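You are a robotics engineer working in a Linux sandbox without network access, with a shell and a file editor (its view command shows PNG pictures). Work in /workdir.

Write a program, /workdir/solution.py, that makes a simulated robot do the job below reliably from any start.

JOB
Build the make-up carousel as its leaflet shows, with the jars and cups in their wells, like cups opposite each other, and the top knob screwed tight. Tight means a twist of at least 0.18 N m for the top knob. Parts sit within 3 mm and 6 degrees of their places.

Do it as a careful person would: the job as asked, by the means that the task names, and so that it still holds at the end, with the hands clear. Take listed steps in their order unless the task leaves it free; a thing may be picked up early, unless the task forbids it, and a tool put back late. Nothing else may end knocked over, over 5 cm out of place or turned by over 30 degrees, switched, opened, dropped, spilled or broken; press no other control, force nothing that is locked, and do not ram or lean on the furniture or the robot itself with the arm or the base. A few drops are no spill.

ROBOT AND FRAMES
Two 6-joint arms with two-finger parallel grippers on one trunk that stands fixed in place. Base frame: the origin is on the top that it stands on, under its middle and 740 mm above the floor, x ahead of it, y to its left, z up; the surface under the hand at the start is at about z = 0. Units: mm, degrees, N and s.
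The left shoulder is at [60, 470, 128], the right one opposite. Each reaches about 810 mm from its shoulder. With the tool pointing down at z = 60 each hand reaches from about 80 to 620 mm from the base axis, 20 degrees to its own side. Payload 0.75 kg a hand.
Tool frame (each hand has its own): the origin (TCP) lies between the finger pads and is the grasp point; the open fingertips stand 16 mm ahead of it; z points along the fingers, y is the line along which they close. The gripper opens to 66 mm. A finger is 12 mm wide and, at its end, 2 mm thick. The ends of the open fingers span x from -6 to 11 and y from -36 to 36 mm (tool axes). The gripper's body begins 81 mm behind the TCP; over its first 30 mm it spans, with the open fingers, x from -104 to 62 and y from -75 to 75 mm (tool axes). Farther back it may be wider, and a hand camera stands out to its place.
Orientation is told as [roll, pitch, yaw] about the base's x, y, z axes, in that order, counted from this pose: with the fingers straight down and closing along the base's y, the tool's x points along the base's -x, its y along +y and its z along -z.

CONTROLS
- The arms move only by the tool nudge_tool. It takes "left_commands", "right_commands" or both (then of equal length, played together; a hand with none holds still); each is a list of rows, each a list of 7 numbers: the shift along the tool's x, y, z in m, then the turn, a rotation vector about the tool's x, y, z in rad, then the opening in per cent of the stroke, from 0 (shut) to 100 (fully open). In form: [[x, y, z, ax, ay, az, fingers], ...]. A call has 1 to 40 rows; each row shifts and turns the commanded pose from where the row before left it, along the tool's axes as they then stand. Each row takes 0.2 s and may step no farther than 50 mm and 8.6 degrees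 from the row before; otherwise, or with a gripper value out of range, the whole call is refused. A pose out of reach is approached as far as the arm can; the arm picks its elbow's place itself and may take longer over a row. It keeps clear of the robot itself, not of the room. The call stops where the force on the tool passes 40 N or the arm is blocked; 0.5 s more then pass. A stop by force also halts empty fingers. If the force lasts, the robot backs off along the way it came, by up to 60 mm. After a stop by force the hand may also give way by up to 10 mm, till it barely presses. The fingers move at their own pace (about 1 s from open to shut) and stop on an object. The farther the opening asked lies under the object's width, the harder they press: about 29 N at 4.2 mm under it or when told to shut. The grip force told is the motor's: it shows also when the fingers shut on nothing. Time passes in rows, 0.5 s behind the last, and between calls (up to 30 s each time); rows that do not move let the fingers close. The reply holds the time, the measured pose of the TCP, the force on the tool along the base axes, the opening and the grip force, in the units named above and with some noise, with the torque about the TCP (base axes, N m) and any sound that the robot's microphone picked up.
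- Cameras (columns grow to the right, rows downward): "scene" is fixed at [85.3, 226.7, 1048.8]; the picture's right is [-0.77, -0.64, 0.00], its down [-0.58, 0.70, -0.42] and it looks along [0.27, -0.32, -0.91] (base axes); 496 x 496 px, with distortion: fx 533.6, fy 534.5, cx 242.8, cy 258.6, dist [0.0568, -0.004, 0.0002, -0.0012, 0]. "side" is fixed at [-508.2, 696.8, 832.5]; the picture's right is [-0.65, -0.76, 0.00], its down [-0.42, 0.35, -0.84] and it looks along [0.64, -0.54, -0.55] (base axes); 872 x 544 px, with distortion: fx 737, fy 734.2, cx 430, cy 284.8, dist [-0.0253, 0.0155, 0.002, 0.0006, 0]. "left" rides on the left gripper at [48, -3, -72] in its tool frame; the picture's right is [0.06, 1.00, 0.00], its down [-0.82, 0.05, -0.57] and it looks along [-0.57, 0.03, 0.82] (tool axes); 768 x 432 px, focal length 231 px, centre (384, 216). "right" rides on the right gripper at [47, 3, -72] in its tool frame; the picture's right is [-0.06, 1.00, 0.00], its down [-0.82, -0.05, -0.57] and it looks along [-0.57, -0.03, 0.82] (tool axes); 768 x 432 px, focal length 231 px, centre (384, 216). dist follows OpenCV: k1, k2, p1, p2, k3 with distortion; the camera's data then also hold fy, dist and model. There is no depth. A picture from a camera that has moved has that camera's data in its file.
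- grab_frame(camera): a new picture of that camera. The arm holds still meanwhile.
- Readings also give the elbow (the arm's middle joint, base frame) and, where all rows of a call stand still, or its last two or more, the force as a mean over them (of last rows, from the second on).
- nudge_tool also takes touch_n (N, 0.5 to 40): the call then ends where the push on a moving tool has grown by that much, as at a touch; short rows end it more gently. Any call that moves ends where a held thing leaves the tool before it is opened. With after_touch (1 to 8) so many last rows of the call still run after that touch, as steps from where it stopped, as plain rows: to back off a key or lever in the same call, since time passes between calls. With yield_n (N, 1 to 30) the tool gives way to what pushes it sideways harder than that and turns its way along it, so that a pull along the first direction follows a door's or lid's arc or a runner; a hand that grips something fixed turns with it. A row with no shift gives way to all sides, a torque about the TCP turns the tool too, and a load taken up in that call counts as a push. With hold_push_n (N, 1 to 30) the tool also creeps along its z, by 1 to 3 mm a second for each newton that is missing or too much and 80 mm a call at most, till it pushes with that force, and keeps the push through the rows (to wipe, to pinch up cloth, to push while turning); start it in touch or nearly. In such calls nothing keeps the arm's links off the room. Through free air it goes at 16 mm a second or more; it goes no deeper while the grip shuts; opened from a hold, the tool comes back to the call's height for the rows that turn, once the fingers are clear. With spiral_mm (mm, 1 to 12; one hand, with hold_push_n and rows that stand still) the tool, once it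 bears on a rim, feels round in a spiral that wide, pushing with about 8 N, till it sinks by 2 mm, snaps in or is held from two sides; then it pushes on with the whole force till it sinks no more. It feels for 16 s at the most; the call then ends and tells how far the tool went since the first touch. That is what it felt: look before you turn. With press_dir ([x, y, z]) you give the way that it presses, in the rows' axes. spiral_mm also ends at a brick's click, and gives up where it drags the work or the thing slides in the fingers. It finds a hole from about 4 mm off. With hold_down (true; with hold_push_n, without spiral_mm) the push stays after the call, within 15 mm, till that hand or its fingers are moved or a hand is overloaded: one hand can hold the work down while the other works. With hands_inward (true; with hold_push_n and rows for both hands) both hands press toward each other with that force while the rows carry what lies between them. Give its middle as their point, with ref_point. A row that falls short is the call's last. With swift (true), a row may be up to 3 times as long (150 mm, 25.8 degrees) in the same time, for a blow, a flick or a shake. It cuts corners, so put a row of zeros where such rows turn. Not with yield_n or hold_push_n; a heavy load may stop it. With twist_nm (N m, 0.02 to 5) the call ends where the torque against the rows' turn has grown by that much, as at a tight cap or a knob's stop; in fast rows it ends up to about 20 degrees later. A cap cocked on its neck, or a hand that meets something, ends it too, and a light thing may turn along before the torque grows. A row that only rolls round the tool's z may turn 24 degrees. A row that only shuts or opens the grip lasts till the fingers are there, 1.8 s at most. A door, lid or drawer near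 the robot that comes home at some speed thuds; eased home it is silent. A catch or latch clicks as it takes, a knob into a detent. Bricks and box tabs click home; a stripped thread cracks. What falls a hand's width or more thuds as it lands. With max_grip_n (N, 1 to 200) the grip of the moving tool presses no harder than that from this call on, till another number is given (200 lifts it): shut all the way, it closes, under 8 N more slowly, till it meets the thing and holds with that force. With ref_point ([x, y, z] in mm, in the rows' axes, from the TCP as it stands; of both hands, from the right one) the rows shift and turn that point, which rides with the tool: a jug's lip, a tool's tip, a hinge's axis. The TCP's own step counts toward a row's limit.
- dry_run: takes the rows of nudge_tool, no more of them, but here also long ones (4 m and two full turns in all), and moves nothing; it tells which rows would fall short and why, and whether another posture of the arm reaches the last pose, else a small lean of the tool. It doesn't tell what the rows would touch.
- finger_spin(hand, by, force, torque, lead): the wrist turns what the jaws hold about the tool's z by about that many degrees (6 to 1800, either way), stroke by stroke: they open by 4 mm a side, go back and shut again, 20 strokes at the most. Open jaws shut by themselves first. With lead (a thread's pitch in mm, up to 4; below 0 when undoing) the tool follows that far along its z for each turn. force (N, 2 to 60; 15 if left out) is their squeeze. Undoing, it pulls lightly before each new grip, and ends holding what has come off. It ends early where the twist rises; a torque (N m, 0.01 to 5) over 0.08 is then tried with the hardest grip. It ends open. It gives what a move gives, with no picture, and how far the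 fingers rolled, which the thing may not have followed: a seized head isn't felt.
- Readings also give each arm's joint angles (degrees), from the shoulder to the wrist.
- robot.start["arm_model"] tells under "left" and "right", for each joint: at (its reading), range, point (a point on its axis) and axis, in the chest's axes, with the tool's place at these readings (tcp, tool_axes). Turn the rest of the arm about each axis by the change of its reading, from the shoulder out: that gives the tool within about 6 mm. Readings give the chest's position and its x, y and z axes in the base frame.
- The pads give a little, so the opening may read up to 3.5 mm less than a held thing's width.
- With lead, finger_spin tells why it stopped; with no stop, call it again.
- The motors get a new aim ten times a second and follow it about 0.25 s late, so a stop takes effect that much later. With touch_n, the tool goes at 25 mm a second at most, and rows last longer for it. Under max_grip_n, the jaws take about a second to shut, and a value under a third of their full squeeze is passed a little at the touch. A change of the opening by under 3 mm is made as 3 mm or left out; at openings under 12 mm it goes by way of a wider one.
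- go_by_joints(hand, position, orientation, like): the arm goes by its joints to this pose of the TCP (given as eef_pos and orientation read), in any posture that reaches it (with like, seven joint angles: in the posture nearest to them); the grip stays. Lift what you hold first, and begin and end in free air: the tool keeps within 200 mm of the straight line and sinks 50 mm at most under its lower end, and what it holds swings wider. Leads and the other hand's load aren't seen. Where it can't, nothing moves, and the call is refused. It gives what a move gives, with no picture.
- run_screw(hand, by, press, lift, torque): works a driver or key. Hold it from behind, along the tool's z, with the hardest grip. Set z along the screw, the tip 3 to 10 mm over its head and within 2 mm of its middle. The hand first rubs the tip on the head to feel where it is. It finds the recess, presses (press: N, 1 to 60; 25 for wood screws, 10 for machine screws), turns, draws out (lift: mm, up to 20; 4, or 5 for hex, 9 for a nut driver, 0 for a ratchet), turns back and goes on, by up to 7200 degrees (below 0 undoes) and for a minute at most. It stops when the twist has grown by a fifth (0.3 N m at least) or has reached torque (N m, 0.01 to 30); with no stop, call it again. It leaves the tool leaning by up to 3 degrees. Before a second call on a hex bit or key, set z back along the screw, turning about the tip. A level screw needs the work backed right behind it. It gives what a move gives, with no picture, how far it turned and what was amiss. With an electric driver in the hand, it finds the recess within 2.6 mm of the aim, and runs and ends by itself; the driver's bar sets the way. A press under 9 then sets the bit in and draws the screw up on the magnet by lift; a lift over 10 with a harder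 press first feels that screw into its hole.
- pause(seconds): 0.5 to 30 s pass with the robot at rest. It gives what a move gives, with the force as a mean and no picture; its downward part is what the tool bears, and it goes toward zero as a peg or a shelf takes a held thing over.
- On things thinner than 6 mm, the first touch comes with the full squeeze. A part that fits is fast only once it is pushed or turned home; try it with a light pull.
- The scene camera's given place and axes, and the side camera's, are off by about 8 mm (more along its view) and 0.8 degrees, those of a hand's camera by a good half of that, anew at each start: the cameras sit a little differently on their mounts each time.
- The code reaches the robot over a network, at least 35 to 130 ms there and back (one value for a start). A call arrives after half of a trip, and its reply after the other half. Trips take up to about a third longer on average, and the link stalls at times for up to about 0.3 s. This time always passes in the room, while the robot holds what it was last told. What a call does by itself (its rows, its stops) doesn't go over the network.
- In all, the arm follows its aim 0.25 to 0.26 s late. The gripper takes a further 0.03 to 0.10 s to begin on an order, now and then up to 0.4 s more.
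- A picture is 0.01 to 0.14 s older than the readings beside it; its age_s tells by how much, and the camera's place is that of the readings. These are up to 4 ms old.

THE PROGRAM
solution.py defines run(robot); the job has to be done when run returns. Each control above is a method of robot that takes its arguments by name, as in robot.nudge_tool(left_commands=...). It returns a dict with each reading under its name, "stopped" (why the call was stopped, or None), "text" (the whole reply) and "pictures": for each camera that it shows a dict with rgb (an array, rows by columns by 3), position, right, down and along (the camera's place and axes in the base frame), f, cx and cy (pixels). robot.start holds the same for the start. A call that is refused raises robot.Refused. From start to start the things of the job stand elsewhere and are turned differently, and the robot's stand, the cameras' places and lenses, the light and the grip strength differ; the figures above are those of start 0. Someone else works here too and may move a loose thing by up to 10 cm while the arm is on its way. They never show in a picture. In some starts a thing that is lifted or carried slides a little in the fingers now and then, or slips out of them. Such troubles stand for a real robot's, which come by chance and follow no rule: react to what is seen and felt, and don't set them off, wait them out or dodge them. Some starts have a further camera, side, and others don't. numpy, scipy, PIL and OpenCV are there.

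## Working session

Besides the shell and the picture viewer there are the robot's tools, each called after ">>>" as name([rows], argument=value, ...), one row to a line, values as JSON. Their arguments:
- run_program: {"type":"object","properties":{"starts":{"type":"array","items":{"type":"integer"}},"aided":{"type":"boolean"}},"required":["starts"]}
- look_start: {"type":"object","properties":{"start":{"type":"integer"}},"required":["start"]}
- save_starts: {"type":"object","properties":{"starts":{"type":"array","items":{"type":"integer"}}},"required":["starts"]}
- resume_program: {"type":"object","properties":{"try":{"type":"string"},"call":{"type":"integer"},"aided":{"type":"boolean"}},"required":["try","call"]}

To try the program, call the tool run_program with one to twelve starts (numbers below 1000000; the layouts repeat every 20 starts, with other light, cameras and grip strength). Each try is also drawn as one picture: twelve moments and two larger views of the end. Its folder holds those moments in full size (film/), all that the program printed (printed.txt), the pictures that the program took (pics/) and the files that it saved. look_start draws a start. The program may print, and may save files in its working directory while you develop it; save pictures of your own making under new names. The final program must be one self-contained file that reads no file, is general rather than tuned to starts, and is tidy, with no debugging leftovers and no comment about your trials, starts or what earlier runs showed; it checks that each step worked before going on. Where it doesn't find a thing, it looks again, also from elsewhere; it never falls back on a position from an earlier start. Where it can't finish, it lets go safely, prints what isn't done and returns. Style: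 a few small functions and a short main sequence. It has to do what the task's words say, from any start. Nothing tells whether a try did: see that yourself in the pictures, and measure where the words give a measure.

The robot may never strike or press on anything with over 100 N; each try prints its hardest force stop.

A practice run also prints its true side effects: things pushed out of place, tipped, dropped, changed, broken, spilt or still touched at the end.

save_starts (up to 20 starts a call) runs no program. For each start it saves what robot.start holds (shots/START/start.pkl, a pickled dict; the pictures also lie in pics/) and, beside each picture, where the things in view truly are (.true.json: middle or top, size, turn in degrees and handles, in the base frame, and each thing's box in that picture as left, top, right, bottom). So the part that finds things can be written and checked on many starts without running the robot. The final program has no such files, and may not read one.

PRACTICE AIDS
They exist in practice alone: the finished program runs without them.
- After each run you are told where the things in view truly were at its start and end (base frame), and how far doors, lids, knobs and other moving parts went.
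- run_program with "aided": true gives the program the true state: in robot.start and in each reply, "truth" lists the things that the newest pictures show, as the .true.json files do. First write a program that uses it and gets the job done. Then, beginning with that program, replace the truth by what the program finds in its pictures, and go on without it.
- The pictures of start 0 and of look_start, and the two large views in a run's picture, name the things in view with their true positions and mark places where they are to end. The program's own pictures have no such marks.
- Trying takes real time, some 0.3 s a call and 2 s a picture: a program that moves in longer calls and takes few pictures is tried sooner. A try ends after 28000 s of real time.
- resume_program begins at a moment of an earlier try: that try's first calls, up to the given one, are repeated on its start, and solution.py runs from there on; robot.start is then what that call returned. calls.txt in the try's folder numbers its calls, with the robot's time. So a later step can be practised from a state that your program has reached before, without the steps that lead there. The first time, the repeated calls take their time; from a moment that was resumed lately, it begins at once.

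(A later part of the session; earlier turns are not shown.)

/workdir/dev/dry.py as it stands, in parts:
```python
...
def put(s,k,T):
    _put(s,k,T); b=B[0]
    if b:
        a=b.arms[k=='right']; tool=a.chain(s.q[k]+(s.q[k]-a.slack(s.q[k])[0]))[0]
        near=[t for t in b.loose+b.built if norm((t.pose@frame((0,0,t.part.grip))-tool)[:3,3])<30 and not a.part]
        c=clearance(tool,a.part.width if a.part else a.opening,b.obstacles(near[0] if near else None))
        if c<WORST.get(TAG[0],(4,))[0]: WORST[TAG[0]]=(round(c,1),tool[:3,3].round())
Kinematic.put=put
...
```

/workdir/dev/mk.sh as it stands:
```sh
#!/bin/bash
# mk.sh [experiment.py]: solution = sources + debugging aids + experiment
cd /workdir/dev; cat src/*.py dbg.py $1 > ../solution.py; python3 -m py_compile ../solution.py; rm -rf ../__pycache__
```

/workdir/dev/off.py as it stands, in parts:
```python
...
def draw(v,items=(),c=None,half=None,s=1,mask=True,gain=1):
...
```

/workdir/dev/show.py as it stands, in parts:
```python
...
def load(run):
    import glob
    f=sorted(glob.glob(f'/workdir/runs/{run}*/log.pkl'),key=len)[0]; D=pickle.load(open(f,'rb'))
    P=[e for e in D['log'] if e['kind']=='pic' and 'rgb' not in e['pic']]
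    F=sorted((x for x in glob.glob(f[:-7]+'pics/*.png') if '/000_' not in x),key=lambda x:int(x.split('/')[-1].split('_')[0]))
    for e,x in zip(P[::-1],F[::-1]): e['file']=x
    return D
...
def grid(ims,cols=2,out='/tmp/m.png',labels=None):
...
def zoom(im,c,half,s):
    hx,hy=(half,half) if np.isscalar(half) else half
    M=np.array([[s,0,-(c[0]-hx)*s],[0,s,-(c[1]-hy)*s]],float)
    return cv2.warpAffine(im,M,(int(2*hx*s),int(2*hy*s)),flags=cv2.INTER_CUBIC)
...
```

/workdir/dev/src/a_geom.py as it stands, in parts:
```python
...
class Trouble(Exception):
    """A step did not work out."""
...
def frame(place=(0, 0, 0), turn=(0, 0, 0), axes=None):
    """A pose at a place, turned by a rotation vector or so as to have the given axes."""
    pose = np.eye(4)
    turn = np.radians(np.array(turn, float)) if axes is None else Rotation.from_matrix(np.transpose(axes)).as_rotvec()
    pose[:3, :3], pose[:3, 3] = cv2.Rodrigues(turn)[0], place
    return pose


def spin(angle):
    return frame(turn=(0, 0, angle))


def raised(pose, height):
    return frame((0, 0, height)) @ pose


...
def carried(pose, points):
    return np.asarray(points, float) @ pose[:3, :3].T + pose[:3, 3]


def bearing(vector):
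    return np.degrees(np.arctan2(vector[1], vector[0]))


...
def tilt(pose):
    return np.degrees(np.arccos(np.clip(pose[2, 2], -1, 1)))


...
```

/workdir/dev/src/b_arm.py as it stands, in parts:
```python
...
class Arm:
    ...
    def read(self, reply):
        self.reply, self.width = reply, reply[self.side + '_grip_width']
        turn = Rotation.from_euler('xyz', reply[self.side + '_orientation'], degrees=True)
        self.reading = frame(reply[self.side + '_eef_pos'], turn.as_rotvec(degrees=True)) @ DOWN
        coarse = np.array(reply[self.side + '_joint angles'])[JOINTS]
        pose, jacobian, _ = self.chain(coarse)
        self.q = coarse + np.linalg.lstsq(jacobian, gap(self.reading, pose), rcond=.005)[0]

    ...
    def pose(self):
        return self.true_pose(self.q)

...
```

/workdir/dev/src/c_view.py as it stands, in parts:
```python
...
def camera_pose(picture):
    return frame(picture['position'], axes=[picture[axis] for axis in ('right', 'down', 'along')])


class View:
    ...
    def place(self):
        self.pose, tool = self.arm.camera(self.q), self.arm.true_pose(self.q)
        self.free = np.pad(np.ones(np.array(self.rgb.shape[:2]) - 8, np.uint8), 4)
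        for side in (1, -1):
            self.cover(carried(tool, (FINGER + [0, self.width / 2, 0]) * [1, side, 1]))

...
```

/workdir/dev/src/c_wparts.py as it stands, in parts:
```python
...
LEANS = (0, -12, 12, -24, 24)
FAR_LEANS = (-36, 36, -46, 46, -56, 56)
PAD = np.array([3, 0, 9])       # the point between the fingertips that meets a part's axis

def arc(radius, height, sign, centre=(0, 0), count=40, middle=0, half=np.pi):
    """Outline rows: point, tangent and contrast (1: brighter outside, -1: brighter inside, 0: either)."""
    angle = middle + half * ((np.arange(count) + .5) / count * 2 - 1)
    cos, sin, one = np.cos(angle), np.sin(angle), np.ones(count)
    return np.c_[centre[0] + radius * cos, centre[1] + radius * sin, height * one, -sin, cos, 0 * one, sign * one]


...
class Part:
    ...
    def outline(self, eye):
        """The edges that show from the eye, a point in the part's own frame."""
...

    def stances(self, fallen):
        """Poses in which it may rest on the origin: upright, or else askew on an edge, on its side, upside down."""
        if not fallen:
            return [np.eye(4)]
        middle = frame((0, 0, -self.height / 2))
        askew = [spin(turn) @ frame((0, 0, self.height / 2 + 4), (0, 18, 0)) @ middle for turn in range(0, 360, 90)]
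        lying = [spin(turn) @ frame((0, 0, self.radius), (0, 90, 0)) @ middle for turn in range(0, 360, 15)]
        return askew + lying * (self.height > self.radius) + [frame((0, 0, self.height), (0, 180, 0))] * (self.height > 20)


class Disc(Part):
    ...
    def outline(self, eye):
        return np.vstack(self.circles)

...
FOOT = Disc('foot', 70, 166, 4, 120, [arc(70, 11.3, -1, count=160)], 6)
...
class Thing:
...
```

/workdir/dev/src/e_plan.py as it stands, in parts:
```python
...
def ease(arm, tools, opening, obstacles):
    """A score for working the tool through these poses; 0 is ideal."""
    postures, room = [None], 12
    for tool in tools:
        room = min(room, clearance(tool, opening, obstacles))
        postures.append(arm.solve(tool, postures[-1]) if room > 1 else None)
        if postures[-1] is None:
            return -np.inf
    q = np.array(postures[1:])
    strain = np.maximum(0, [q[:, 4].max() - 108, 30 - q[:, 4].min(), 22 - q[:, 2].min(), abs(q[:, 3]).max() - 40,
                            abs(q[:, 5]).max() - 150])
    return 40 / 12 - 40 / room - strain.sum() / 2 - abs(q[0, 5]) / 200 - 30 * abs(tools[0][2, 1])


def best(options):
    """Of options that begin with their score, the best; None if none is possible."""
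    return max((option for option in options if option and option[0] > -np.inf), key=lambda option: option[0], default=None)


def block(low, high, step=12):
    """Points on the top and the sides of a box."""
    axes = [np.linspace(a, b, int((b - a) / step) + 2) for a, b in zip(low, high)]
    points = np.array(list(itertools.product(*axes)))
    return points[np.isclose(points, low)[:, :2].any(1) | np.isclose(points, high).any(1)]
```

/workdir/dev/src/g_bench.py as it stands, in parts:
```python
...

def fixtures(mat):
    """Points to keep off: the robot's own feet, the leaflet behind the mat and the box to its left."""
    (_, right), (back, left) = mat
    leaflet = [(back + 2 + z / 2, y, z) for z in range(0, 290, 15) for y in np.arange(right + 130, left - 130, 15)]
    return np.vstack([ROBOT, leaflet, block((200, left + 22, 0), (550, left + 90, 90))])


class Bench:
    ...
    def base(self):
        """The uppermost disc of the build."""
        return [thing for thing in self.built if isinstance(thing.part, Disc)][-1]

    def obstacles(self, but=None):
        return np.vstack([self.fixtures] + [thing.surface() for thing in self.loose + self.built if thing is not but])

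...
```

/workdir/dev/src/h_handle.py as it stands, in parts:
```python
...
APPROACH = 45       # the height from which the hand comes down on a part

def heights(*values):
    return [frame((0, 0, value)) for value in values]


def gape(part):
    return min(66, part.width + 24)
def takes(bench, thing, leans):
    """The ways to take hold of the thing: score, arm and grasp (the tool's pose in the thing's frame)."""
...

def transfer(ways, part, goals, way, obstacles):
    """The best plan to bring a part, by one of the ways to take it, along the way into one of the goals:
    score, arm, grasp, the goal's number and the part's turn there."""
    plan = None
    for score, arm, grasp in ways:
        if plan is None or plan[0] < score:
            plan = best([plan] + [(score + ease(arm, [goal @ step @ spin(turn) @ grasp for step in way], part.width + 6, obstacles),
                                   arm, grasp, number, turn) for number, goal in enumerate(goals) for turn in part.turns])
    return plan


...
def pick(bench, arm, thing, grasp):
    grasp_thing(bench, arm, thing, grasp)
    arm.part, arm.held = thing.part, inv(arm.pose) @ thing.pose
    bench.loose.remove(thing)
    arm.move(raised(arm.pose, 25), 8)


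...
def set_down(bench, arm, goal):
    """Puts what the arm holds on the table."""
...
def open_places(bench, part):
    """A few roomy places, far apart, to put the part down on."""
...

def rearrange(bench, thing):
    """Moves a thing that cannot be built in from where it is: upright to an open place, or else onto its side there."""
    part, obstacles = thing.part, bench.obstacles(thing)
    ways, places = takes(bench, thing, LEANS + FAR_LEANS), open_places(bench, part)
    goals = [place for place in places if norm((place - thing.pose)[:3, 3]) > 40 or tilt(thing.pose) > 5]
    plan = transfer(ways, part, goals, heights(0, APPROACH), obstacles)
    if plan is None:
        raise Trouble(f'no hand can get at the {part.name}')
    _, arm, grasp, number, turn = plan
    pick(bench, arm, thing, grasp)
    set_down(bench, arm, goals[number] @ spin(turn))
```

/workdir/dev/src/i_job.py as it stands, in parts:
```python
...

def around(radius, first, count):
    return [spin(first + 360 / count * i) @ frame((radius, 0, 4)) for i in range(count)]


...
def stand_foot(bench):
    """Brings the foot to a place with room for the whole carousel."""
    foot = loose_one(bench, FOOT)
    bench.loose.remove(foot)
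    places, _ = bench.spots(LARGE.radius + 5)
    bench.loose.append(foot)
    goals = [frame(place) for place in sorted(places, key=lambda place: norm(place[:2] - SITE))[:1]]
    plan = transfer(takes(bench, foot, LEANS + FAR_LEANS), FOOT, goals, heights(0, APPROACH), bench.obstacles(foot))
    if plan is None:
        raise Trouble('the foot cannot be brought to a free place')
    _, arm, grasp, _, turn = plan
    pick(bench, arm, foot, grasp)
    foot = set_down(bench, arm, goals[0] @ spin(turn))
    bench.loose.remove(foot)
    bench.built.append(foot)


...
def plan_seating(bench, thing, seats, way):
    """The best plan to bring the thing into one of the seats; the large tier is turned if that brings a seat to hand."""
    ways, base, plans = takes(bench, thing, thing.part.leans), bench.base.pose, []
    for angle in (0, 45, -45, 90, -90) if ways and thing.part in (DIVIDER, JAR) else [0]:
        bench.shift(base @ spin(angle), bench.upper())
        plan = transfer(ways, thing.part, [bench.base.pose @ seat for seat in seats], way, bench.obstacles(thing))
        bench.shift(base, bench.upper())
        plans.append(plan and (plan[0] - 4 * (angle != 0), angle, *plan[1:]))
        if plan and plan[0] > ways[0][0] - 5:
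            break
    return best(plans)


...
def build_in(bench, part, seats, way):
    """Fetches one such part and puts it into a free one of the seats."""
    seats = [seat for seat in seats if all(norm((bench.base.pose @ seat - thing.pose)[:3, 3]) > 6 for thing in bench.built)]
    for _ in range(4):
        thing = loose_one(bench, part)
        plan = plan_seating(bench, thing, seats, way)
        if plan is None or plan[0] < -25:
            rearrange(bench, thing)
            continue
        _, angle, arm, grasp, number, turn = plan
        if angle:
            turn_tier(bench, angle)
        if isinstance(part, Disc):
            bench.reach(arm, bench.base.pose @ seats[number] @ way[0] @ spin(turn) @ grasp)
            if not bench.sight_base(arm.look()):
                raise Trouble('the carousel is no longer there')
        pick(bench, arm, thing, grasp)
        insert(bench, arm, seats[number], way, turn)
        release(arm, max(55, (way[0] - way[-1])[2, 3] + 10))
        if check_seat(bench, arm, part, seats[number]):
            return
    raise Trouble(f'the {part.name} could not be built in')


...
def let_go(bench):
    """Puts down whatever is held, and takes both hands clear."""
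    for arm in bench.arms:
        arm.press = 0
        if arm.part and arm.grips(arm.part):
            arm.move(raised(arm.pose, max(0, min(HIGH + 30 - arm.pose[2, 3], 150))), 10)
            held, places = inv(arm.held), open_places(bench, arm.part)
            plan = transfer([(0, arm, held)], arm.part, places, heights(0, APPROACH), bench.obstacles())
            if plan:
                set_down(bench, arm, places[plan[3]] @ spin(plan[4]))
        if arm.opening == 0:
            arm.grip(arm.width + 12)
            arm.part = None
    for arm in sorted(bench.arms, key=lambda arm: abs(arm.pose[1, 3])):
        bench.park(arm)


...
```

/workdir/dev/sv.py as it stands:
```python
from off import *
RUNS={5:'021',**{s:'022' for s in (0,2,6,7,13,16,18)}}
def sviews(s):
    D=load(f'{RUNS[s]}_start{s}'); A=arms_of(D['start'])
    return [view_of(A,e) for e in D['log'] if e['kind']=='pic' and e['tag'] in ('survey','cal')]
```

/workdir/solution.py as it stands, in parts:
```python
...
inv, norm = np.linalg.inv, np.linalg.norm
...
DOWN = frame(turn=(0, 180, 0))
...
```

```bash
cd /workdir/dev; (python3 dry.py 'turn,!!' 2 5 6 13 > /tmp/d1.txt 2>&1 & python3 dry.py 'turn,!!' 7 16 18 0 > /tmp/d2.txt 2>&1; wait); cat /tmp/d1.txt /tmp/d2.txt | sed 's/np.float64//g; s/array//g' | grep -v '^[0-9]*#' | cut -c1-900
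```

```text
== layout 2
 turn -45
 turn -90
 turn 90
!! 458#273 rearrange powder jar [230.0 389.2 16.3] 91.42
!! 458#273 placed powder jar: no hand can get at the powder jar
Trouble: no hand can get at the powder jar.
!! 465#276 rearrange powder jar [230.0 389.2 16.3] 91.42
!! 465#276 placed powder jar: no hand can get at the powder jar
Trouble: no hand can get at the powder jar.
!! 465#276 rearrange powder jar [230.0 389.2 16.3] 91.42
!! 465#276 placed powder jar: no hand can get at the powder jar
Trouble: no hand can get at the powder jar.
!! 465#276 rearrange powder jar [230.0 389.2 16.3] 91.42
!! 465#276 placed powder jar: no hand can get at the powder jar
Trouble: no hand can get at the powder jar.
!! 465#276 rearrange powder jar [230.0 389.2 16.3] 91.42
!! 465#276 placed powder jar: no hand can get at the powder jar
Trouble: no hand can get at the powder jar.
!! 465#276 rearrange powder jar [230.0 389.2 16.3] 91.42
!! 465#276 placed powder jar: no hand can get at the powder jar
Trouble: no hand can get at the powder jar.
Not done: small tier, tall cup, low cup, powder jar, top knob, spacer sleeve, collar, tightening the knob.
SUMMARY t 465.19999999998583 cpu 34 steps 11

dry 34 s {'insert bearing ring': ((0.2), ([162., -22.,  85.])), 'placed bearing ring': ((0.4), ([162., -23., 164.])), 'insert large tier': ((-6.5), ([163., -20.,  79.])), 'placed large tier': ((-0.8), ([164., -23., 171.])), 'insert divider': ((2.0), ([142., -77.,  63.])), 'turn': ((-5.0), ([162., -24.,  80.])), 'insert powder jar': ((3.6), ([218., -41.,  47.]))}
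== layout 5
 turn -45
 turn -90
 turn 45
 turn 45
!! 662#653 rearrange tall cup [156.2 -382.2 0.0] 0.00
The carousel is built and its knob is tight.
SUMMARY t 882.8000000000503 cpu 93 steps 20

dry 60 s {'insert bearing ring': ((1.3), ([153., -26.,  86.])), 'placed bearing ring': ((0.5), ([154., -29., 179.])), 'insert large tier': ((-5.7), ([150., -23.,  79.])), 'placed large tier': ((-1.0), ([150., -27., 172.])), 'turn': ((-5.0), ([153., -26.,  80.])), 'insert powder jar': ((3.5), ([106., -62.,  47.])), 'insert spacer sleeve': ((0.1), ([153., -26.,  99.])), 'placed spacer sleeve': ((0.3), ([153., -28., 102.])), 'placed small tier': ((0.1), ([152., -22., 167.])), 'pick tall cup': ((-6.7), ([ 160., -376.,   33.])), 'set down': ((2.1), ([ 161., -374.,   85.])), 'insert collar': ((0.8), ([159., -24., 154.])), 'placed collar': ((0.8), ([159., -24., 180.]))}
== layout 6
 turn -45
 turn -90
 turn -45
!! 770#1237 rearrange top knob [274.1 -46.2 8.0] 0.00
The carousel is built and its knob is tight.
SUMMARY t 867.9000000000476 cpu 149 steps 20

dry 56 s {'insert bearing ring': ((0.2), ([161., -22.,  85.])), 'placed bearing ring': ((0.6), ([162., -24., 165.])), 'insert large tier': ((-6.5), ([159., -21.,  79.])), 'placed large tier': ((-0.6), ([160., -24., 171.])), 'turn': ((-5.0), ([162., -24.,  80.])), 'insert powder jar': ((3.9), ([123., -67.,  50.])), 'insert spacer sleeve': ((0.1), ([162., -25., 102.])), 'placed spacer sleeve': ((0.1), ([162., -25., 102.])), 'placed small tier': ((0.4), ([162., -19., 167.])), 'insert collar': ((0.9), ([164., -23., 160.])), 'placed collar': ((-0.2), ([165., -25., 167.]))}
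== layout 13
 turn -45
 turn -90
 turn -45
!! 459#1567 rearrange powder jar [203.0 410.5 0.0] 0.00
!! 459#1567 placed powder jar: no hand can get at the powder jar
Trouble: no hand can get at the powder jar.
!! 465#1570 rearrange powder jar [203.0 410.5 0.0] 0.00
!! 465#1570 placed powder jar: no hand can get at the powder jar
Trouble: no hand can get at the powder jar.
!! 465#1570 rearrange powder jar [203.0 410.5 0.0] 0.00
!! 465#1570 placed powder jar: no hand can get at the powder jar
Trouble: no hand can get at the powder jar.
!! 465#1570 rearrange powder jar [203.0 410.5 0.0] 0.00
!! 465#1570 placed powder jar: no hand can get at the powder jar
Trouble: no hand can get at the powder jar.
!! 465#1570 rearrange powder jar [203.0 410.5 0.0] 0.00
!! 465#1570 placed powder jar: no hand can get at the powder jar
Trouble: no hand can get at the powder jar.
!! 465#1570 rearrange powder jar [203.0 410.5 0.0] 0.00
!! 465#1570 placed powder jar: no hand can get at the powder jar
Trouble: no hand can get at the powder jar.
Not done: small tier, tall cup, low cup, powder jar, top knob, spacer sleeve, collar, tightening the knob.
SUMMARY t 465.1999999999859 cpu 183 steps 11

dry 35 s {'insert bearing ring': ((-0.1), ([162., -22.,  85.])), 'placed bearing ring': ((-0.0), ([162., -24., 176.])), 'insert large tier': ((-6.5), ([163., -20.,  79.])), 'placed large tier': ((-0.8), ([164., -23., 171.])), 'insert divider': ((2.0), ([142., -77.,  63.])), 'turn': ((-5.0), ([162., -24.,  80.])), 'insert powder jar': ((3.7), ([218., -42.,  47.]))}
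== layout 7
 turn -45
 turn -90
 turn -45
 turn -90
!! 641#373 rearrange tall cup [226.8 -338.7 16.9] 90.84
!! 641#373 placed tall cup: no hand can get at the tall cup
Trouble: no hand can get at the tall cup.
!! 650#376 rearrange tall cup [226.8 -338.7 16.9] 90.84
!! 650#376 placed tall cup: no hand can get at the tall cup
Trouble: no hand can get at the tall cup.
!! 650#376 rearrange tall cup [226.8 -338.7 16.9] 90.84
!! 650#376 placed tall cup: no hand can get at the tall cup
Trouble: no hand can get at the tall cup.
!! 650#376 rearrange tall cup [226.8 -338.7 16.9] 90.84
!! 650#376 placed tall cup: no hand can get at the tall cup
Trouble: no hand can get at the tall cup.
!! 650#376 rearrange tall cup [226.8 -338.7 16.9] 90.84
!! 650#376 placed tall cup: no hand can get at the tall cup
Trouble: no hand can get at the tall cup.
!! 650#376 rearrange tall cup [226.8 -338.7 16.9] 90.84
!! 650#376 placed tall cup: no hand can get at the tall cup
Trouble: no hand can get at the tall cup.
Not done: tall cup, low cup, top knob, collar, tightening the knob.
SUMMARY t 650.6000000000088 cpu 41 steps 15

dry 41 s {'insert bearing ring': ((-0.1), ([164., -24.,  85.])), 'placed bearing ring': ((-1.5), ([164., -25., 164.])), 'insert large tier': ((-6.6), ([160., -22.,  79.])), 'placed large tier': ((-0.7), ([160., -25., 170.])), 'insert divider': ((2.0), ([142., -77.,  63.])), 'turn': ((-5.0), ([162., -24.,  80.])), 'insert powder jar': ((3.5), ([218., -41.,  47.])), 'insert spacer sleeve': ((-1.1), ([166., -22.,  93.])), 'placed spacer sleeve': ((-0.6), ([166., -25., 167.])), 'placed small tier': ((0.2), ([161., -19., 167.]))}
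== layout 16
 turn 90
 turn 90
 turn -45
 turn -90
!! 804#844 rearrange top knob [270.1 6.6 8.0] 0.00
The carousel is built and its knob is tight.
SUMMARY t 894.1000000000524 cpu 97 steps 20

dry 56 s {'insert bearing ring': ((4.0), ([162., -25.,  88.])), 'placed bearing ring': ((0.5), ([162., -27., 150.])), 'insert large tier': ((-5.8), ([162., -21.,  79.])), 'placed large tier': ((-0.4), ([163., -25., 172.])), 'turn': ((-5.1), ([162., -27.,  80.])), 'insert powder jar': ((3.9), ([216., -50.,  50.])), 'insert spacer sleeve': ((-0.0), ([162., -27.,  93.])), 'placed spacer sleeve': ((0.0), ([163., -28., 102.])), 'placed small tier': ((0.3), ([162., -22., 167.])), 'insert collar': ((1.6), ([162., -27., 161.])), 'placed collar': ((0.8), ([163., -29., 181.]))}
== layout 18
 turn -45
 turn -90
 turn -45
 turn -90
!! 779#1356 rearrange top knob [272.2 -46.5 8.0] 0.00
The carousel is built and its knob is tight.
SUMMARY t 875.4000000000487 cpu 148 steps 20

dry 51 s {'placed bearing ring': ((-1.2), ([163., -22., 162.])), 'insert large tier': ((-6.5), ([159., -22.,  79.])), 'placed large tier': ((-0.6), ([160., -25., 171.])), 'insert divider': ((2.0), ([142., -77.,  63.])), 'turn': ((-5.0), ([162., -24.,  80.])), 'insert powder jar': ((3.5), ([218., -41.,  47.])), 'insert spacer sleeve': ((-0.3), ([162., -22.,  95.])), 'placed spacer sleeve': ((0.5), ([162., -23., 103.])), 'placed small tier': ((0.2), ([161., -19., 167.])), 'insert collar': ((1.5), ([162., -24., 160.])), 'placed collar': ((0.4), ([163., -26., 167.]))}
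== layout 0
 turn -45
 turn -90
 turn -90
!! 640#1779 rearrange tall cup [232.5 -488.0 4.3] 21.51
The carousel is built and its knob is tight.
SUMMARY t 857.6000000000455 cpu 206 steps 20

dry 58 s {'insert bearing ring': ((1.3), ([162., -26.,  86.])), 'placed bearing ring': ((0.3), ([163., -29., 179.])), 'insert large tier': ((-5.8), ([159., -23.,  79.])), 'placed large tier': ((-1.0), ([159., -27., 172.])), 'turn': ((-5.0), ([162., -26.,  80.])), 'insert powder jar': ((3.5), ([115., -62.,  47.])), 'insert spacer sleeve': ((-0.1), ([161., -22., 102.])), 'placed spacer sleeve': ((-0.2), ([162., -25., 155.])), 'placed small tier': ((0.1), ([161., -22., 167.])), 'insert collar': ((0.8), ([168., -24., 154.])), 'placed collar': ((0.9), ([168., -24., 181.]))}
```

```bash
cd /workdir/dev; python3 - <<'E'
from sv import *
ims=[]
for s in (13,2,7):
    V=sviews(s); v=V[5] if s!=7 else [v for v in V if v.arm.side=='right'][5]
    sg=1 if s!=7 else -1
    box=np.c_[block((-40,sg*470-105,0),(175,sg*470+105,70),20),np.zeros((len(block((-40,365,0),(175,575,70),20)),4))]
    box=box[(box[:,2]==0)|(box[:,0]==175)&(box[:,2]==70)]
    L=pickle.load(open(f'lay/{s}.pkl','rb')); print(L['mat'])
    ims.append(draw(v,[(box,np.eye(4))]+[(NAMED[n].outline(carried(inv(p),v.pose[:3,3])),p) for n,p in L['loose'] if tilt(p)>45],mask=False,gain=1.2))
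    S=pickle.load(open(f'/workdir/shots/{s}/start.pkl','rb'))['pictures']; c=S.get('side',S['scene']); C=camera_pose(c); l=carried(inv(C),(200,400*sg,20)); u=l[:2]/l[2]*c['f']+[c['cx'],c['cy']]
    ims.append(zoom(c['rgb'],u,(128,72),3))
grid(ims,2)
E
```

```text
(array([ 247.5, -403.5]), array([523.5, 430.5]))
(array([ 247.5, -397.5]), array([526.5, 436.5]))
(array([ 244.5, -406.5]), array([526.5, 430.5]))
```

View /tmp/m.png

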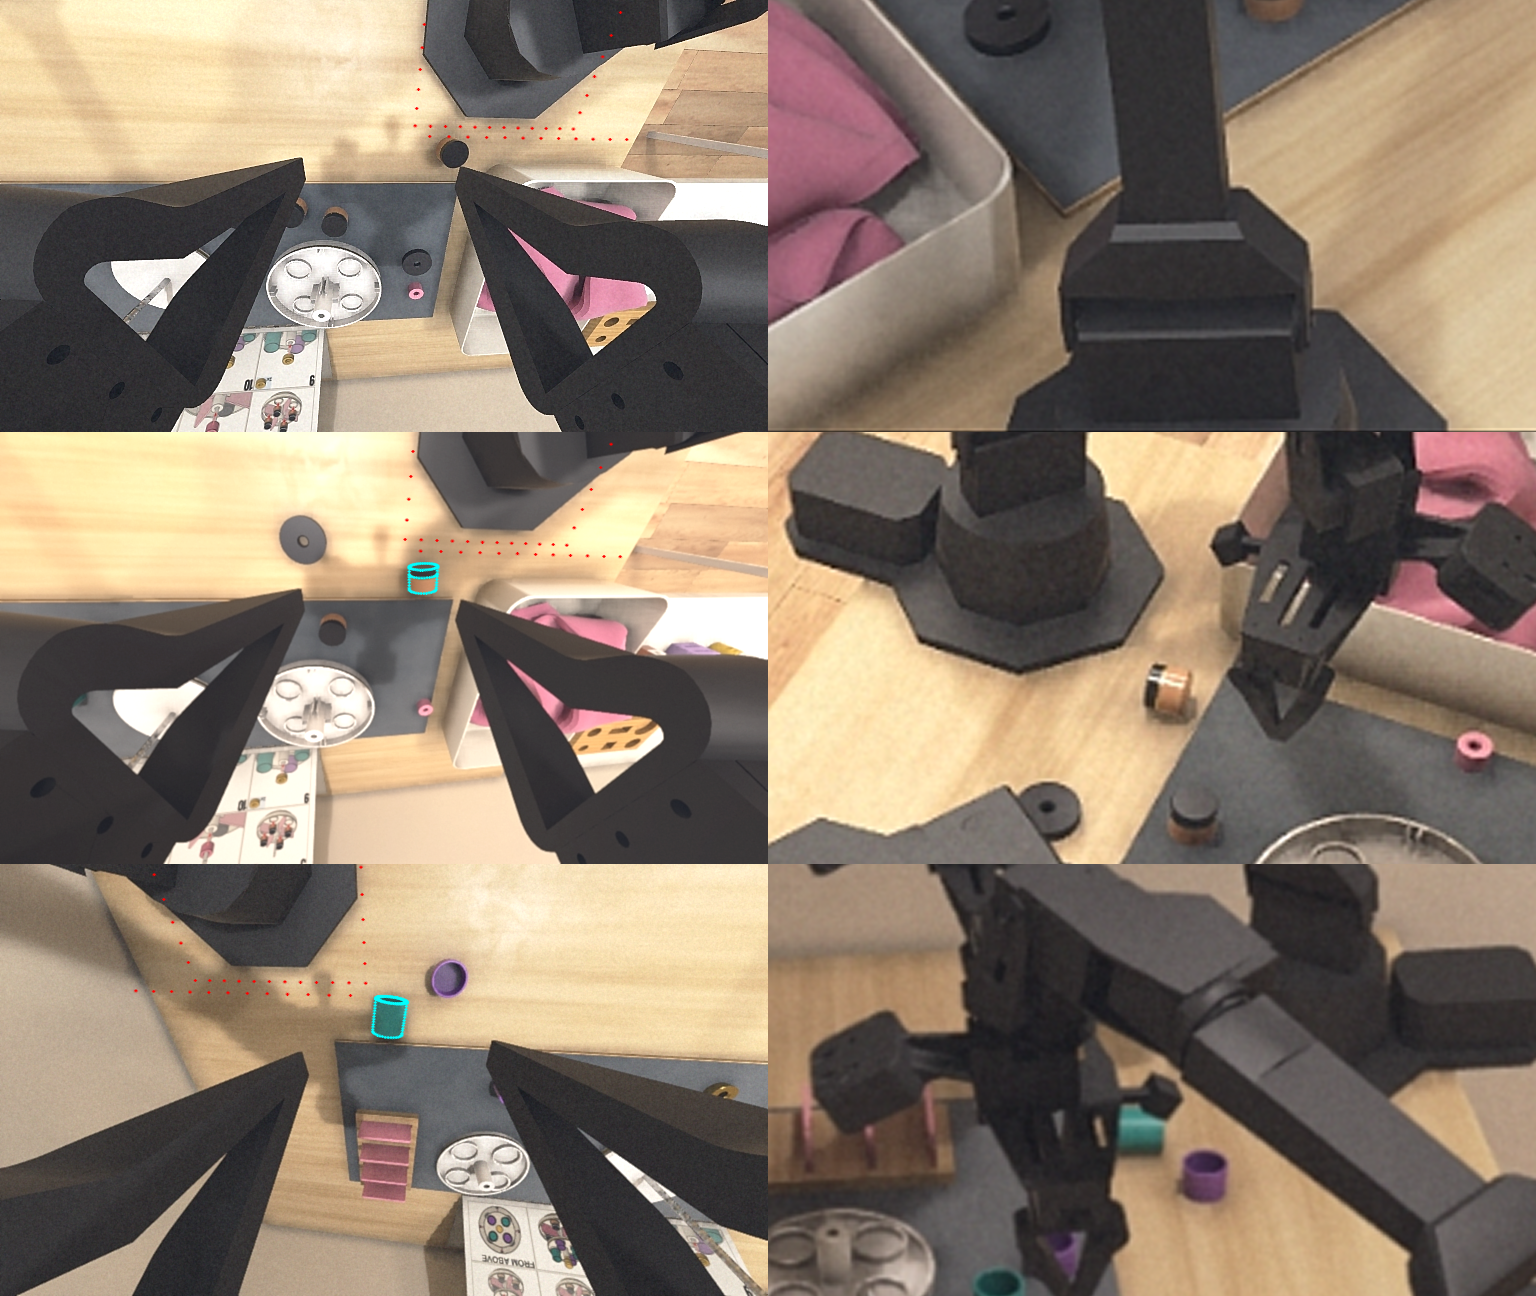

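```bash
cd /workdir/dev; python3 - <<'E'
def sub(f,a,b):
    s=open(f).read(); assert s.count(a)==1,(f,a,s.count(a)); open(f,'w').write(s.replace(a,b))
s=open('src/g_bench.py').read(); i=s.index('ROBOT = '); j=s.index('def fixtures')
s=s[:i]+'''ROBOT = np.vstack([arc(55 if z < 60 else 35, z, 0, (min(0, 130 - z) / 3, 0), 24) for z in range(10, 500, 20)] +
                  [arc(110 if z < 20 else 72, z, 0, (60, y), 48) for z in range(10, 170, 16) for y in (470, -470)])[:, :3]


'''+s[j:]
open('src/g_bench.py','w').write(s)
s=open('src/h_handle.py').read(); i=s.index('def rearrange')
s=s[:i]+'''def rearrange(bench, thing):
    """Moves a thing that cannot be built in from where it is to an open place: upright if a hand can do that,
    else on its side, in line with an arm, to be stood up from there."""
    part, places = thing.part, open_places(bench, thing.part)
    choices = [places]
    if tilt(thing.pose) > 45:
        choices += [[place @ spin(bearing(arm.pivots[0] - place[:3, 3]) + turn) @ part.lying() for place in places for arm in bench.arms]
                    for turn in (0, 180)]
    ways = takes(bench, thing, range(-135, 136, 15))
    for goals in choices:
        plan = transfer(ways, part, goals, heights(0, APPROACH), bench.obstacles(thing))
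        if plan:
            _, arm, grasp, number, turn = plan
            pick(bench, arm, thing, grasp)
            return set_down(bench, arm, goals[number] @ spin(turn))
    raise Trouble(f'no hand can get at the {part.name}')
'''
s=s.replace('''def heights(*values):
    return [frame((0, 0, value)) for value in values]


''','').replace('''def transfer(ways, part, goals, way, obstacles):
    """The best plan to bring a part, by one of the ways to take it, along the way into one of the goals:
    score, arm, grasp, the goal's number and the part's turn there."""
    plan = None
    for score, arm, grasp in ways:
        if plan is None or plan[0] < score:
            plan = best([plan] + [(score + ease(arm, [goal @ step @ spin(turn) @ grasp for step in way], part.width + 6, obstacles),
                                   arm, grasp, number, turn) for number, goal in enumerate(goals) for turn in part.turns])
    return plan
''','''def transfer(ways, part, paths, obstacles):
    """The best plan to take a part in one of the ways and bring it along one of the paths (lists of its poses):
    score, arm, grasp, the path's number and the part's turn about its own axis."""
    plan = None
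    for score, arm, grasp in ways:
        if plan is None or plan[0] < score - 1:
            plan = best([plan] + [(score + ease(arm, [pose @ spin(turn) @ grasp for pose in path], part.width + 6, obstacles),
                                   arm, grasp, number, turn) for number, path in enumerate(paths) for turn in part.turns])
    return plan


def onto_table(ways, part, goals, obstacles):
    """The best arm, grasp and goal to put a part down, or None."""
    plan = transfer(ways, part, [[goal, raised(goal, APPROACH)] for goal in goals], obstacles)
    return plan and (*plan[1:3], goals[plan[3]] @ spin(plan[4]))
''').replace('''        plan = transfer(ways, part, goals, heights(0, APPROACH), bench.obstacles(thing))
        if plan:
            _, arm, grasp, number, turn = plan
            pick(bench, arm, thing, grasp)
            return set_down(bench, arm, goals[number] @ spin(turn))
''','''        if plan := onto_table(ways, part, goals, bench.obstacles(thing)):
            arm, grasp, goal = plan
            pick(bench, arm, thing, grasp)
            return set_down(bench, arm, goal)
''')
open('src/h_handle.py','w').write(s)
sub('src/i_job.py','''def around(''','''def heights(*values):
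    return [frame((0, 0, value)) for value in values]


def around(''')
sub('src/i_job.py','''    plan = transfer(takes(bench, foot, LEANS + FAR_LEANS), FOOT, goals, heights(0, APPROACH), bench.obstacles(foot))
''','''    plan = onto_table(takes(bench, foot, range(-48, 49, 12)), FOOT, goals, bench.obstacles(foot))
''')
sub('src/i_job.py','''    _, arm, grasp, _, turn = plan
    pick(bench, arm, foot, grasp)
    foot = set_down(bench, arm, goals[0] @ spin(turn))
''','''    arm, grasp, goal = plan
    pick(bench, arm, foot, grasp)
    foot = set_down(bench, arm, goal)
''')
sub('src/i_job.py','''        plan = transfer(ways, thing.part, [bench.base.pose @ seat for seat in seats], way, bench.obstacles(thing))
''','''        plan = transfer(ways, thing.part, [[bench.base.pose @ seat @ step for step in way] for seat in seats], bench.obstacles(thing))
''')
sub('src/i_job.py','''            held, places = inv(arm.held), open_places(bench, arm.part)
            plan = transfer([(0, arm, held)], arm.part, places, heights(0, APPROACH), bench.obstacles())
            if plan:
                set_down(bench, arm, places[plan[3]] @ spin(plan[4]))
''','''            if plan := onto_table([(0, arm, inv(arm.held))], arm.part, open_places(bench, arm.part), bench.obstacles()):
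                set_down(bench, arm, plan[2])
''')
sub('src/i_job.py',"    for _ in range(4):\n        thing = loose_one","    for _ in range(6):\n        thing = loose_one")
sub('src/c_wparts.py',"FAR_LEANS = (-36, 36, -46, 46, -56, 56)\n","")
sub('src/c_wparts.py','''    def stances(self, fallen):
        """Poses in which''','''    def lying(self):
        """Its pose on its side on the origin, with its top toward x."""
        return frame((0, 0, self.radius), (0, 90, 0)) @ frame((0, 0, -self.height / 2))

    def stances(self, fallen):
        """Poses in which''')
sub('src/c_wparts.py',"lying = [spin(turn) @ frame((0, 0, self.radius), (0, 90, 0)) @ middle for turn in range(0, 360, 15)]","lying = [spin(turn) @ self.lying() for turn in range(0, 360, 15)]")
sub('src/e_plan.py','''    postures, room = [None], 12
    for tool in tools:
''','''    if tilt(tools[0] @ DOWN) > 62 or abs(tools[0][2, 1]) > .4:
        return -np.inf
    postures, room = [None], 12
    for tool in tools:
''')
E
sed -i "s/^        if c<WORST.get(TAG\[0\],(4,))\[0\]/        if c<WORST.get(TAG[0],(2,))[0] and norm(tool[:2,3]-SITE)>25/" dry.py
(python3 dry.py 'pick,set down,!!' 2 13 > /tmp/d1.txt 2>&1 & python3 dry.py 'pick,set down,!!' 7 5 > /tmp/d2.txt 2>&1; wait); cat /tmp/d1.txt /tmp/d2.txt | sed 's/np.float64//g; s/array//g' | grep -v '^[0-9]*#' | grep -v "divider\|tier" | cut -c1-500
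```

```text
== layout 2
 pick foot left [413.0 40.6 8.0] tilt 0.00 lean 12.00 yaw -59.99 t 8.00
 set down [162.0 -24.0 0.0]
 pick bearing ring left [179.3 252.4 0.0] tilt 0.00 lean 0.00 yaw -59.99 t 36.30
 pick powder jar right [304.1 -60.9 8.0] tilt 0.00 lean 12.00 yaw 19.97 t 328.30
 pick powder jar left [279.3 187.2 8.0] tilt 0.00 lean 12.00 yaw -60.01 t 355.50
 pick powder jar left [279.8 277.5 8.0] tilt 0.00 lean 12.00 yaw -40.00 t 422.20
!! 458#273 rearrange powder jar [230.0 389.2 16.3] 91.42
 pick powder jar left [230.0 389.2 16.3] tilt 91.42 lean 105.00 yaw -174.03 t 459.00
 set down [192.0 161.2 16.4]
!! 491#292 rearrange powder jar [191.9 161.3 16.4] 90.00
 pick powder jar right [191.9 161.3 16.4] tilt 90.00 lean 75.00 yaw 78.23 t 491.70
 set down [395.0 33.1 24.4]
!! 527#314 rearrange powder jar [395.0 33.0 24.4] 90.00
 pick powder jar left [395.0 33.0 24.4] tilt 90.00 lean 60.00 yaw -112.46 t 527.60
 set down [297.0 201.0 8.0]
 pick powder jar left [297.0 201.0 8.0] tilt 0.00 lean 12.00 yaw -40.00 t 601.50
 pick spacer sleeve left [438.3 422.5 8.0] tilt 0.00 lean 24.00 yaw 80.00 t 638.30
 pick tall cup right [374.6 -75.0 8.0] tilt 0.00 lean 0.00 yaw 59.99 t 720.60
 pick tall cup right [260.8 -309.4 8.0] tilt 0.00 lean 0.00 yaw 39.90 t 749.00
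 pick low cup right [119.4 -250.0 0.0] tilt 0.00 lean 0.00 yaw 79.88 t 778.80
 pick low cup right [336.5 -180.3 8.0] tilt 0.00 lean 0.00 yaw 40.05 t 809.20
 pick collar left [272.7 107.4 8.0] tilt 0.00 lean 0.00 yaw -60.00 t 840.80
 pick top knob right [290.8 18.7 8.0] tilt 0.00 lean 0.00 yaw 40.00 t 875.60
The carousel is built and its knob is tight.
SUMMARY t 944.6000000000613 cpu 67 steps 20

dry 68 s {'pick powder jar': ((-1.2), ([375.,  11.,  20.]))}
== layout 13
 pick foot left [390.5 12.9 8.0] tilt 0.00 lean 12.00 yaw -60.00 t 8.20
 set down [162.0 -24.0 0.0]
 pick bearing ring left [379.9 385.0 8.0] tilt 0.00 lean 0.00 yaw -0.01 t 36.50
 pick powder jar left [280.6 142.9 8.0] tilt 0.00 lean 24.00 yaw -80.00 t 331.70
 pick powder jar left [280.1 208.3 8.0] tilt 0.00 lean 12.00 yaw -79.99 t 366.30
 pick powder jar left [296.1 262.1 8.0] tilt 0.00 lean 24.00 yaw -79.98 t 423.40
 pick powder jar left [203.0 410.5 0.0] tilt 0.00 lean 24.00 yaw 99.99 t 482.30
 pick spacer sleeve left [439.3 387.6 8.0] tilt 0.00 lean 0.00 yaw 0.00 t 525.20
 pick tall cup right [290.7 -116.5 8.0] tilt 0.00 lean 0.00 yaw 60.01 t 601.20
 pick tall cup right [237.4 -363.5 4.5] tilt 19.20 lean 24.00 yaw -0.12 t 631.40
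 pick low cup right [277.8 -198.5 8.0] tilt 0.00 lean 0.00 yaw 60.02 t 664.80
 pick low cup right [174.2 -291.5 0.0] tilt 0.00 lean 0.00 yaw 59.91 t 697.80
 pick collar right [282.8 13.5 8.0] tilt 0.00 lean 12.00 yaw 40.00 t 727.00
 pick top knob right [285.7 -44.4 8.0] tilt 0.00 lean 0.00 yaw 19.99 t 757.60
The carousel is built and its knob is tight.
SUMMARY t 823.1000000000394 cpu 122 steps 20
dry 56 s {'pick top knob': ((1.9), ([287., -46.,  24.]))}
== layout 7
 pick foot left [419.0 28.2 8.0] tilt 0.00 lean 12.00 yaw -59.99 t 8.60
 set down [162.0 -24.0 0.0]
 pick bearing ring left [362.8 384.0 8.0] tilt 0.00 lean 0.00 yaw 80.00 t 37.30
 pick powder jar left [282.0 141.4 8.0] tilt 0.00 lean 24.00 yaw -80.03 t 341.10
 pick powder jar left [282.5 206.4 8.0] tilt 0.00 lean 12.00 yaw -40.00 t 375.70
 pick powder jar left [283.0 271.4 8.0] tilt 0.00 lean 24.00 yaw -79.99 t 432.80
 pick powder jar left [205.3 317.1 0.0] tilt 0.00 lean 24.00 yaw -100.00 t 491.70
 pick spacer sleeve left [426.9 416.2 8.0] tilt 0.00 lean 12.00 yaw -80.00 t 523.90
 pick tall cup right [331.6 -126.5 8.0] tilt 0.00 lean 0.00 yaw 60.00 t 603.70
!! 632#372 rearrange tall cup [226.8 -338.7 16.9] 90.84
 pick tall cup right [226.8 -338.7 16.9] tilt 90.84 lean 105.00 yaw -6.75 t 632.50
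 set down [381.1 -81.3 25.0]
!! 662#391 rearrange tall cup [381.0 -81.4 25.0] 90.00
 pick tall cup right [381.0 -81.4 25.0] tilt 90.00 lean 45.00 yaw 50.45 t 662.80
 set down [450.0 -150.0 8.0]
 pick tall cup right [449.9 -150.0 8.0] tilt 0.00 lean 0.00 yaw 40.00 t 692.10
 pick low cup right [289.2 -185.8 8.0] tilt 0.00 lean 0.00 yaw 60.00 t 723.90
 pick low cup right [167.0 -276.5 0.0] tilt 0.00 lean 0.00 yaw 59.93 t 753.10
 pick collar right [283.3 40.2 8.0] tilt 0.00 lean 0.00 yaw 60.00 t 782.30
 pick top knob right [295.5 -33.1 8.0] tilt 0.00 lean 0.00 yaw 20.03 t 811.30
The carousel is built and its knob is tight.
SUMMARY t 876.6000000000487 cpu 60 steps 20

dry 61 s {'pick tall cup': ((0.4), ([ 359., -109.,   27.]))}
== layout 5
 pick foot right [418.3 -94.4 8.0] tilt 0.00 lean 0.00 yaw 39.98 t 7.80
 set down [153.0 -24.0 0.0]
 pick bearing ring left [166.0 191.6 0.0] tilt 0.00 lean 0.00 yaw -60.00 t 36.10
 pick powder jar left [274.8 44.3 8.0] tilt 0.00 lean 24.00 yaw -99.95 t 352.60
 pick powder jar left [275.7 109.3 8.0] tilt 0.00 lean 12.00 yaw -59.92 t 388.60
 pick powder jar left [275.9 174.0 8.0] tilt 0.00 lean 24.00 yaw -60.00 t 454.60
 pick powder jar left [199.0 267.4 0.0] tilt 0.00 lean 12.00 yaw -60.03 t 515.70
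 pick spacer sleeve left [469.4 282.6 8.0] tilt 0.00 lean 0.00 yaw -19.99 t 549.10
 pick tall cup right [282.8 -215.3 8.0] tilt 0.00 lean 0.00 yaw 39.97 t 633.00
 pick tall cup right [156.2 -382.2 0.0] tilt 0.00 lean 24.00 yaw 39.91 t 663.60
 pick low cup right [293.1 -84.1 8.0] tilt 0.00 lean 0.00 yaw 20.02 t 697.20
 pick low cup right [261.8 -456.1 8.0] tilt 0.00 lean 0.00 yaw 0.12 t 734.90
 pick collar right [266.2 -23.1 8.0] tilt 0.00 lean 24.00 yaw -0.01 t 772.50
 pick top knob right [310.5 -279.6 8.0] tilt 0.00 lean 0.00 yaw 40.00 t 804.70
The carousel is built and its knob is tight.
SUMMARY t 867.100000000048 cpu 121 steps 20
dry 62 s {}
```

```bash
cd /workdir/dev; python3 - <<'E'
s=open('src/h_handle.py').read(); i=s.index('def rearrange')
s=s[:i]+'''def rearrange(bench, thing):
    """Moves a thing that cannot be built in from where it is to an open place: upright if a hand can do that,
    else on its side, if possible so that it can be stood up from there."""
    part, places = thing.part, open_places(bench, thing.part)
    lying = [place @ spin(turn) @ part.lying() for place in places for turn in range(0, 360, 45) if tilt(thing.pose) > 45]
    handy = [goal for goal in lying if any(score > -10 for score, _, _ in takes(bench, Thing(part, goal), (-45, 45)))]
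    ways = takes(bench, thing, range(-135, 136, 15))
    for goals in places, handy, lying:
        if plan := onto_table(ways, part, goals, bench.obstacles(thing)):
            arm, grasp, goal = plan
            pick(bench, arm, thing, grasp)
            return set_down(bench, arm, goal)
    raise Trouble(f'no hand can get at the {part.name}')
'''
open('src/h_handle.py','w').write(s)
E
(python3 dry.py 'pick,set down,!!' 2 > /tmp/d1.txt 2>&1 & python3 dry.py 'pick,set down,!!' 7 > /tmp/d2.txt 2>&1; wait); cat /tmp/d1.txt /tmp/d2.txt | grep -A2 '^!!\|^dry\|Error' | cut -c1-200; ./mk.sh
```

```text
!! 458#273 rearrange powder jar [230.0 389.2 16.3] 91.42
 pick powder jar left [230.0 389.2 16.3] tilt 91.42 lean 105.00 yaw -174.03 t 459.00
 set down [360.0 134.5 24.4]
!! 493#292 rearrange powder jar [359.9 134.6 24.4] 90.00
 pick powder jar left [359.9 134.6 24.4] tilt 90.00 lean 60.00 yaw -90.00 t 493.90
 set down [306.0 201.0 8.0]
--
dry 66 s {}
== layout 7
 pick foot left [419.0 28.2 8.0] tilt 0.00 lean 12.00 yaw -59.99 t 8.60
--
!! 632#372 rearrange tall cup [226.8 -338.7 16.9] 90.84
 pick tall cup right [226.8 -338.7 16.9] tilt 90.84 lean 105.00 yaw -6.75 t 632.50
 set down [355.6 -82.6 25.0]
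!! 666#391 rearrange tall cup [355.5 -82.7 25.0] 90.00
 pick tall cup right [355.5 -82.7 25.0] tilt 90.00 lean 45.00 yaw 135.00 t 666.00
 set down [441.0 -159.0 8.0]
--
dry 63 s {}
```

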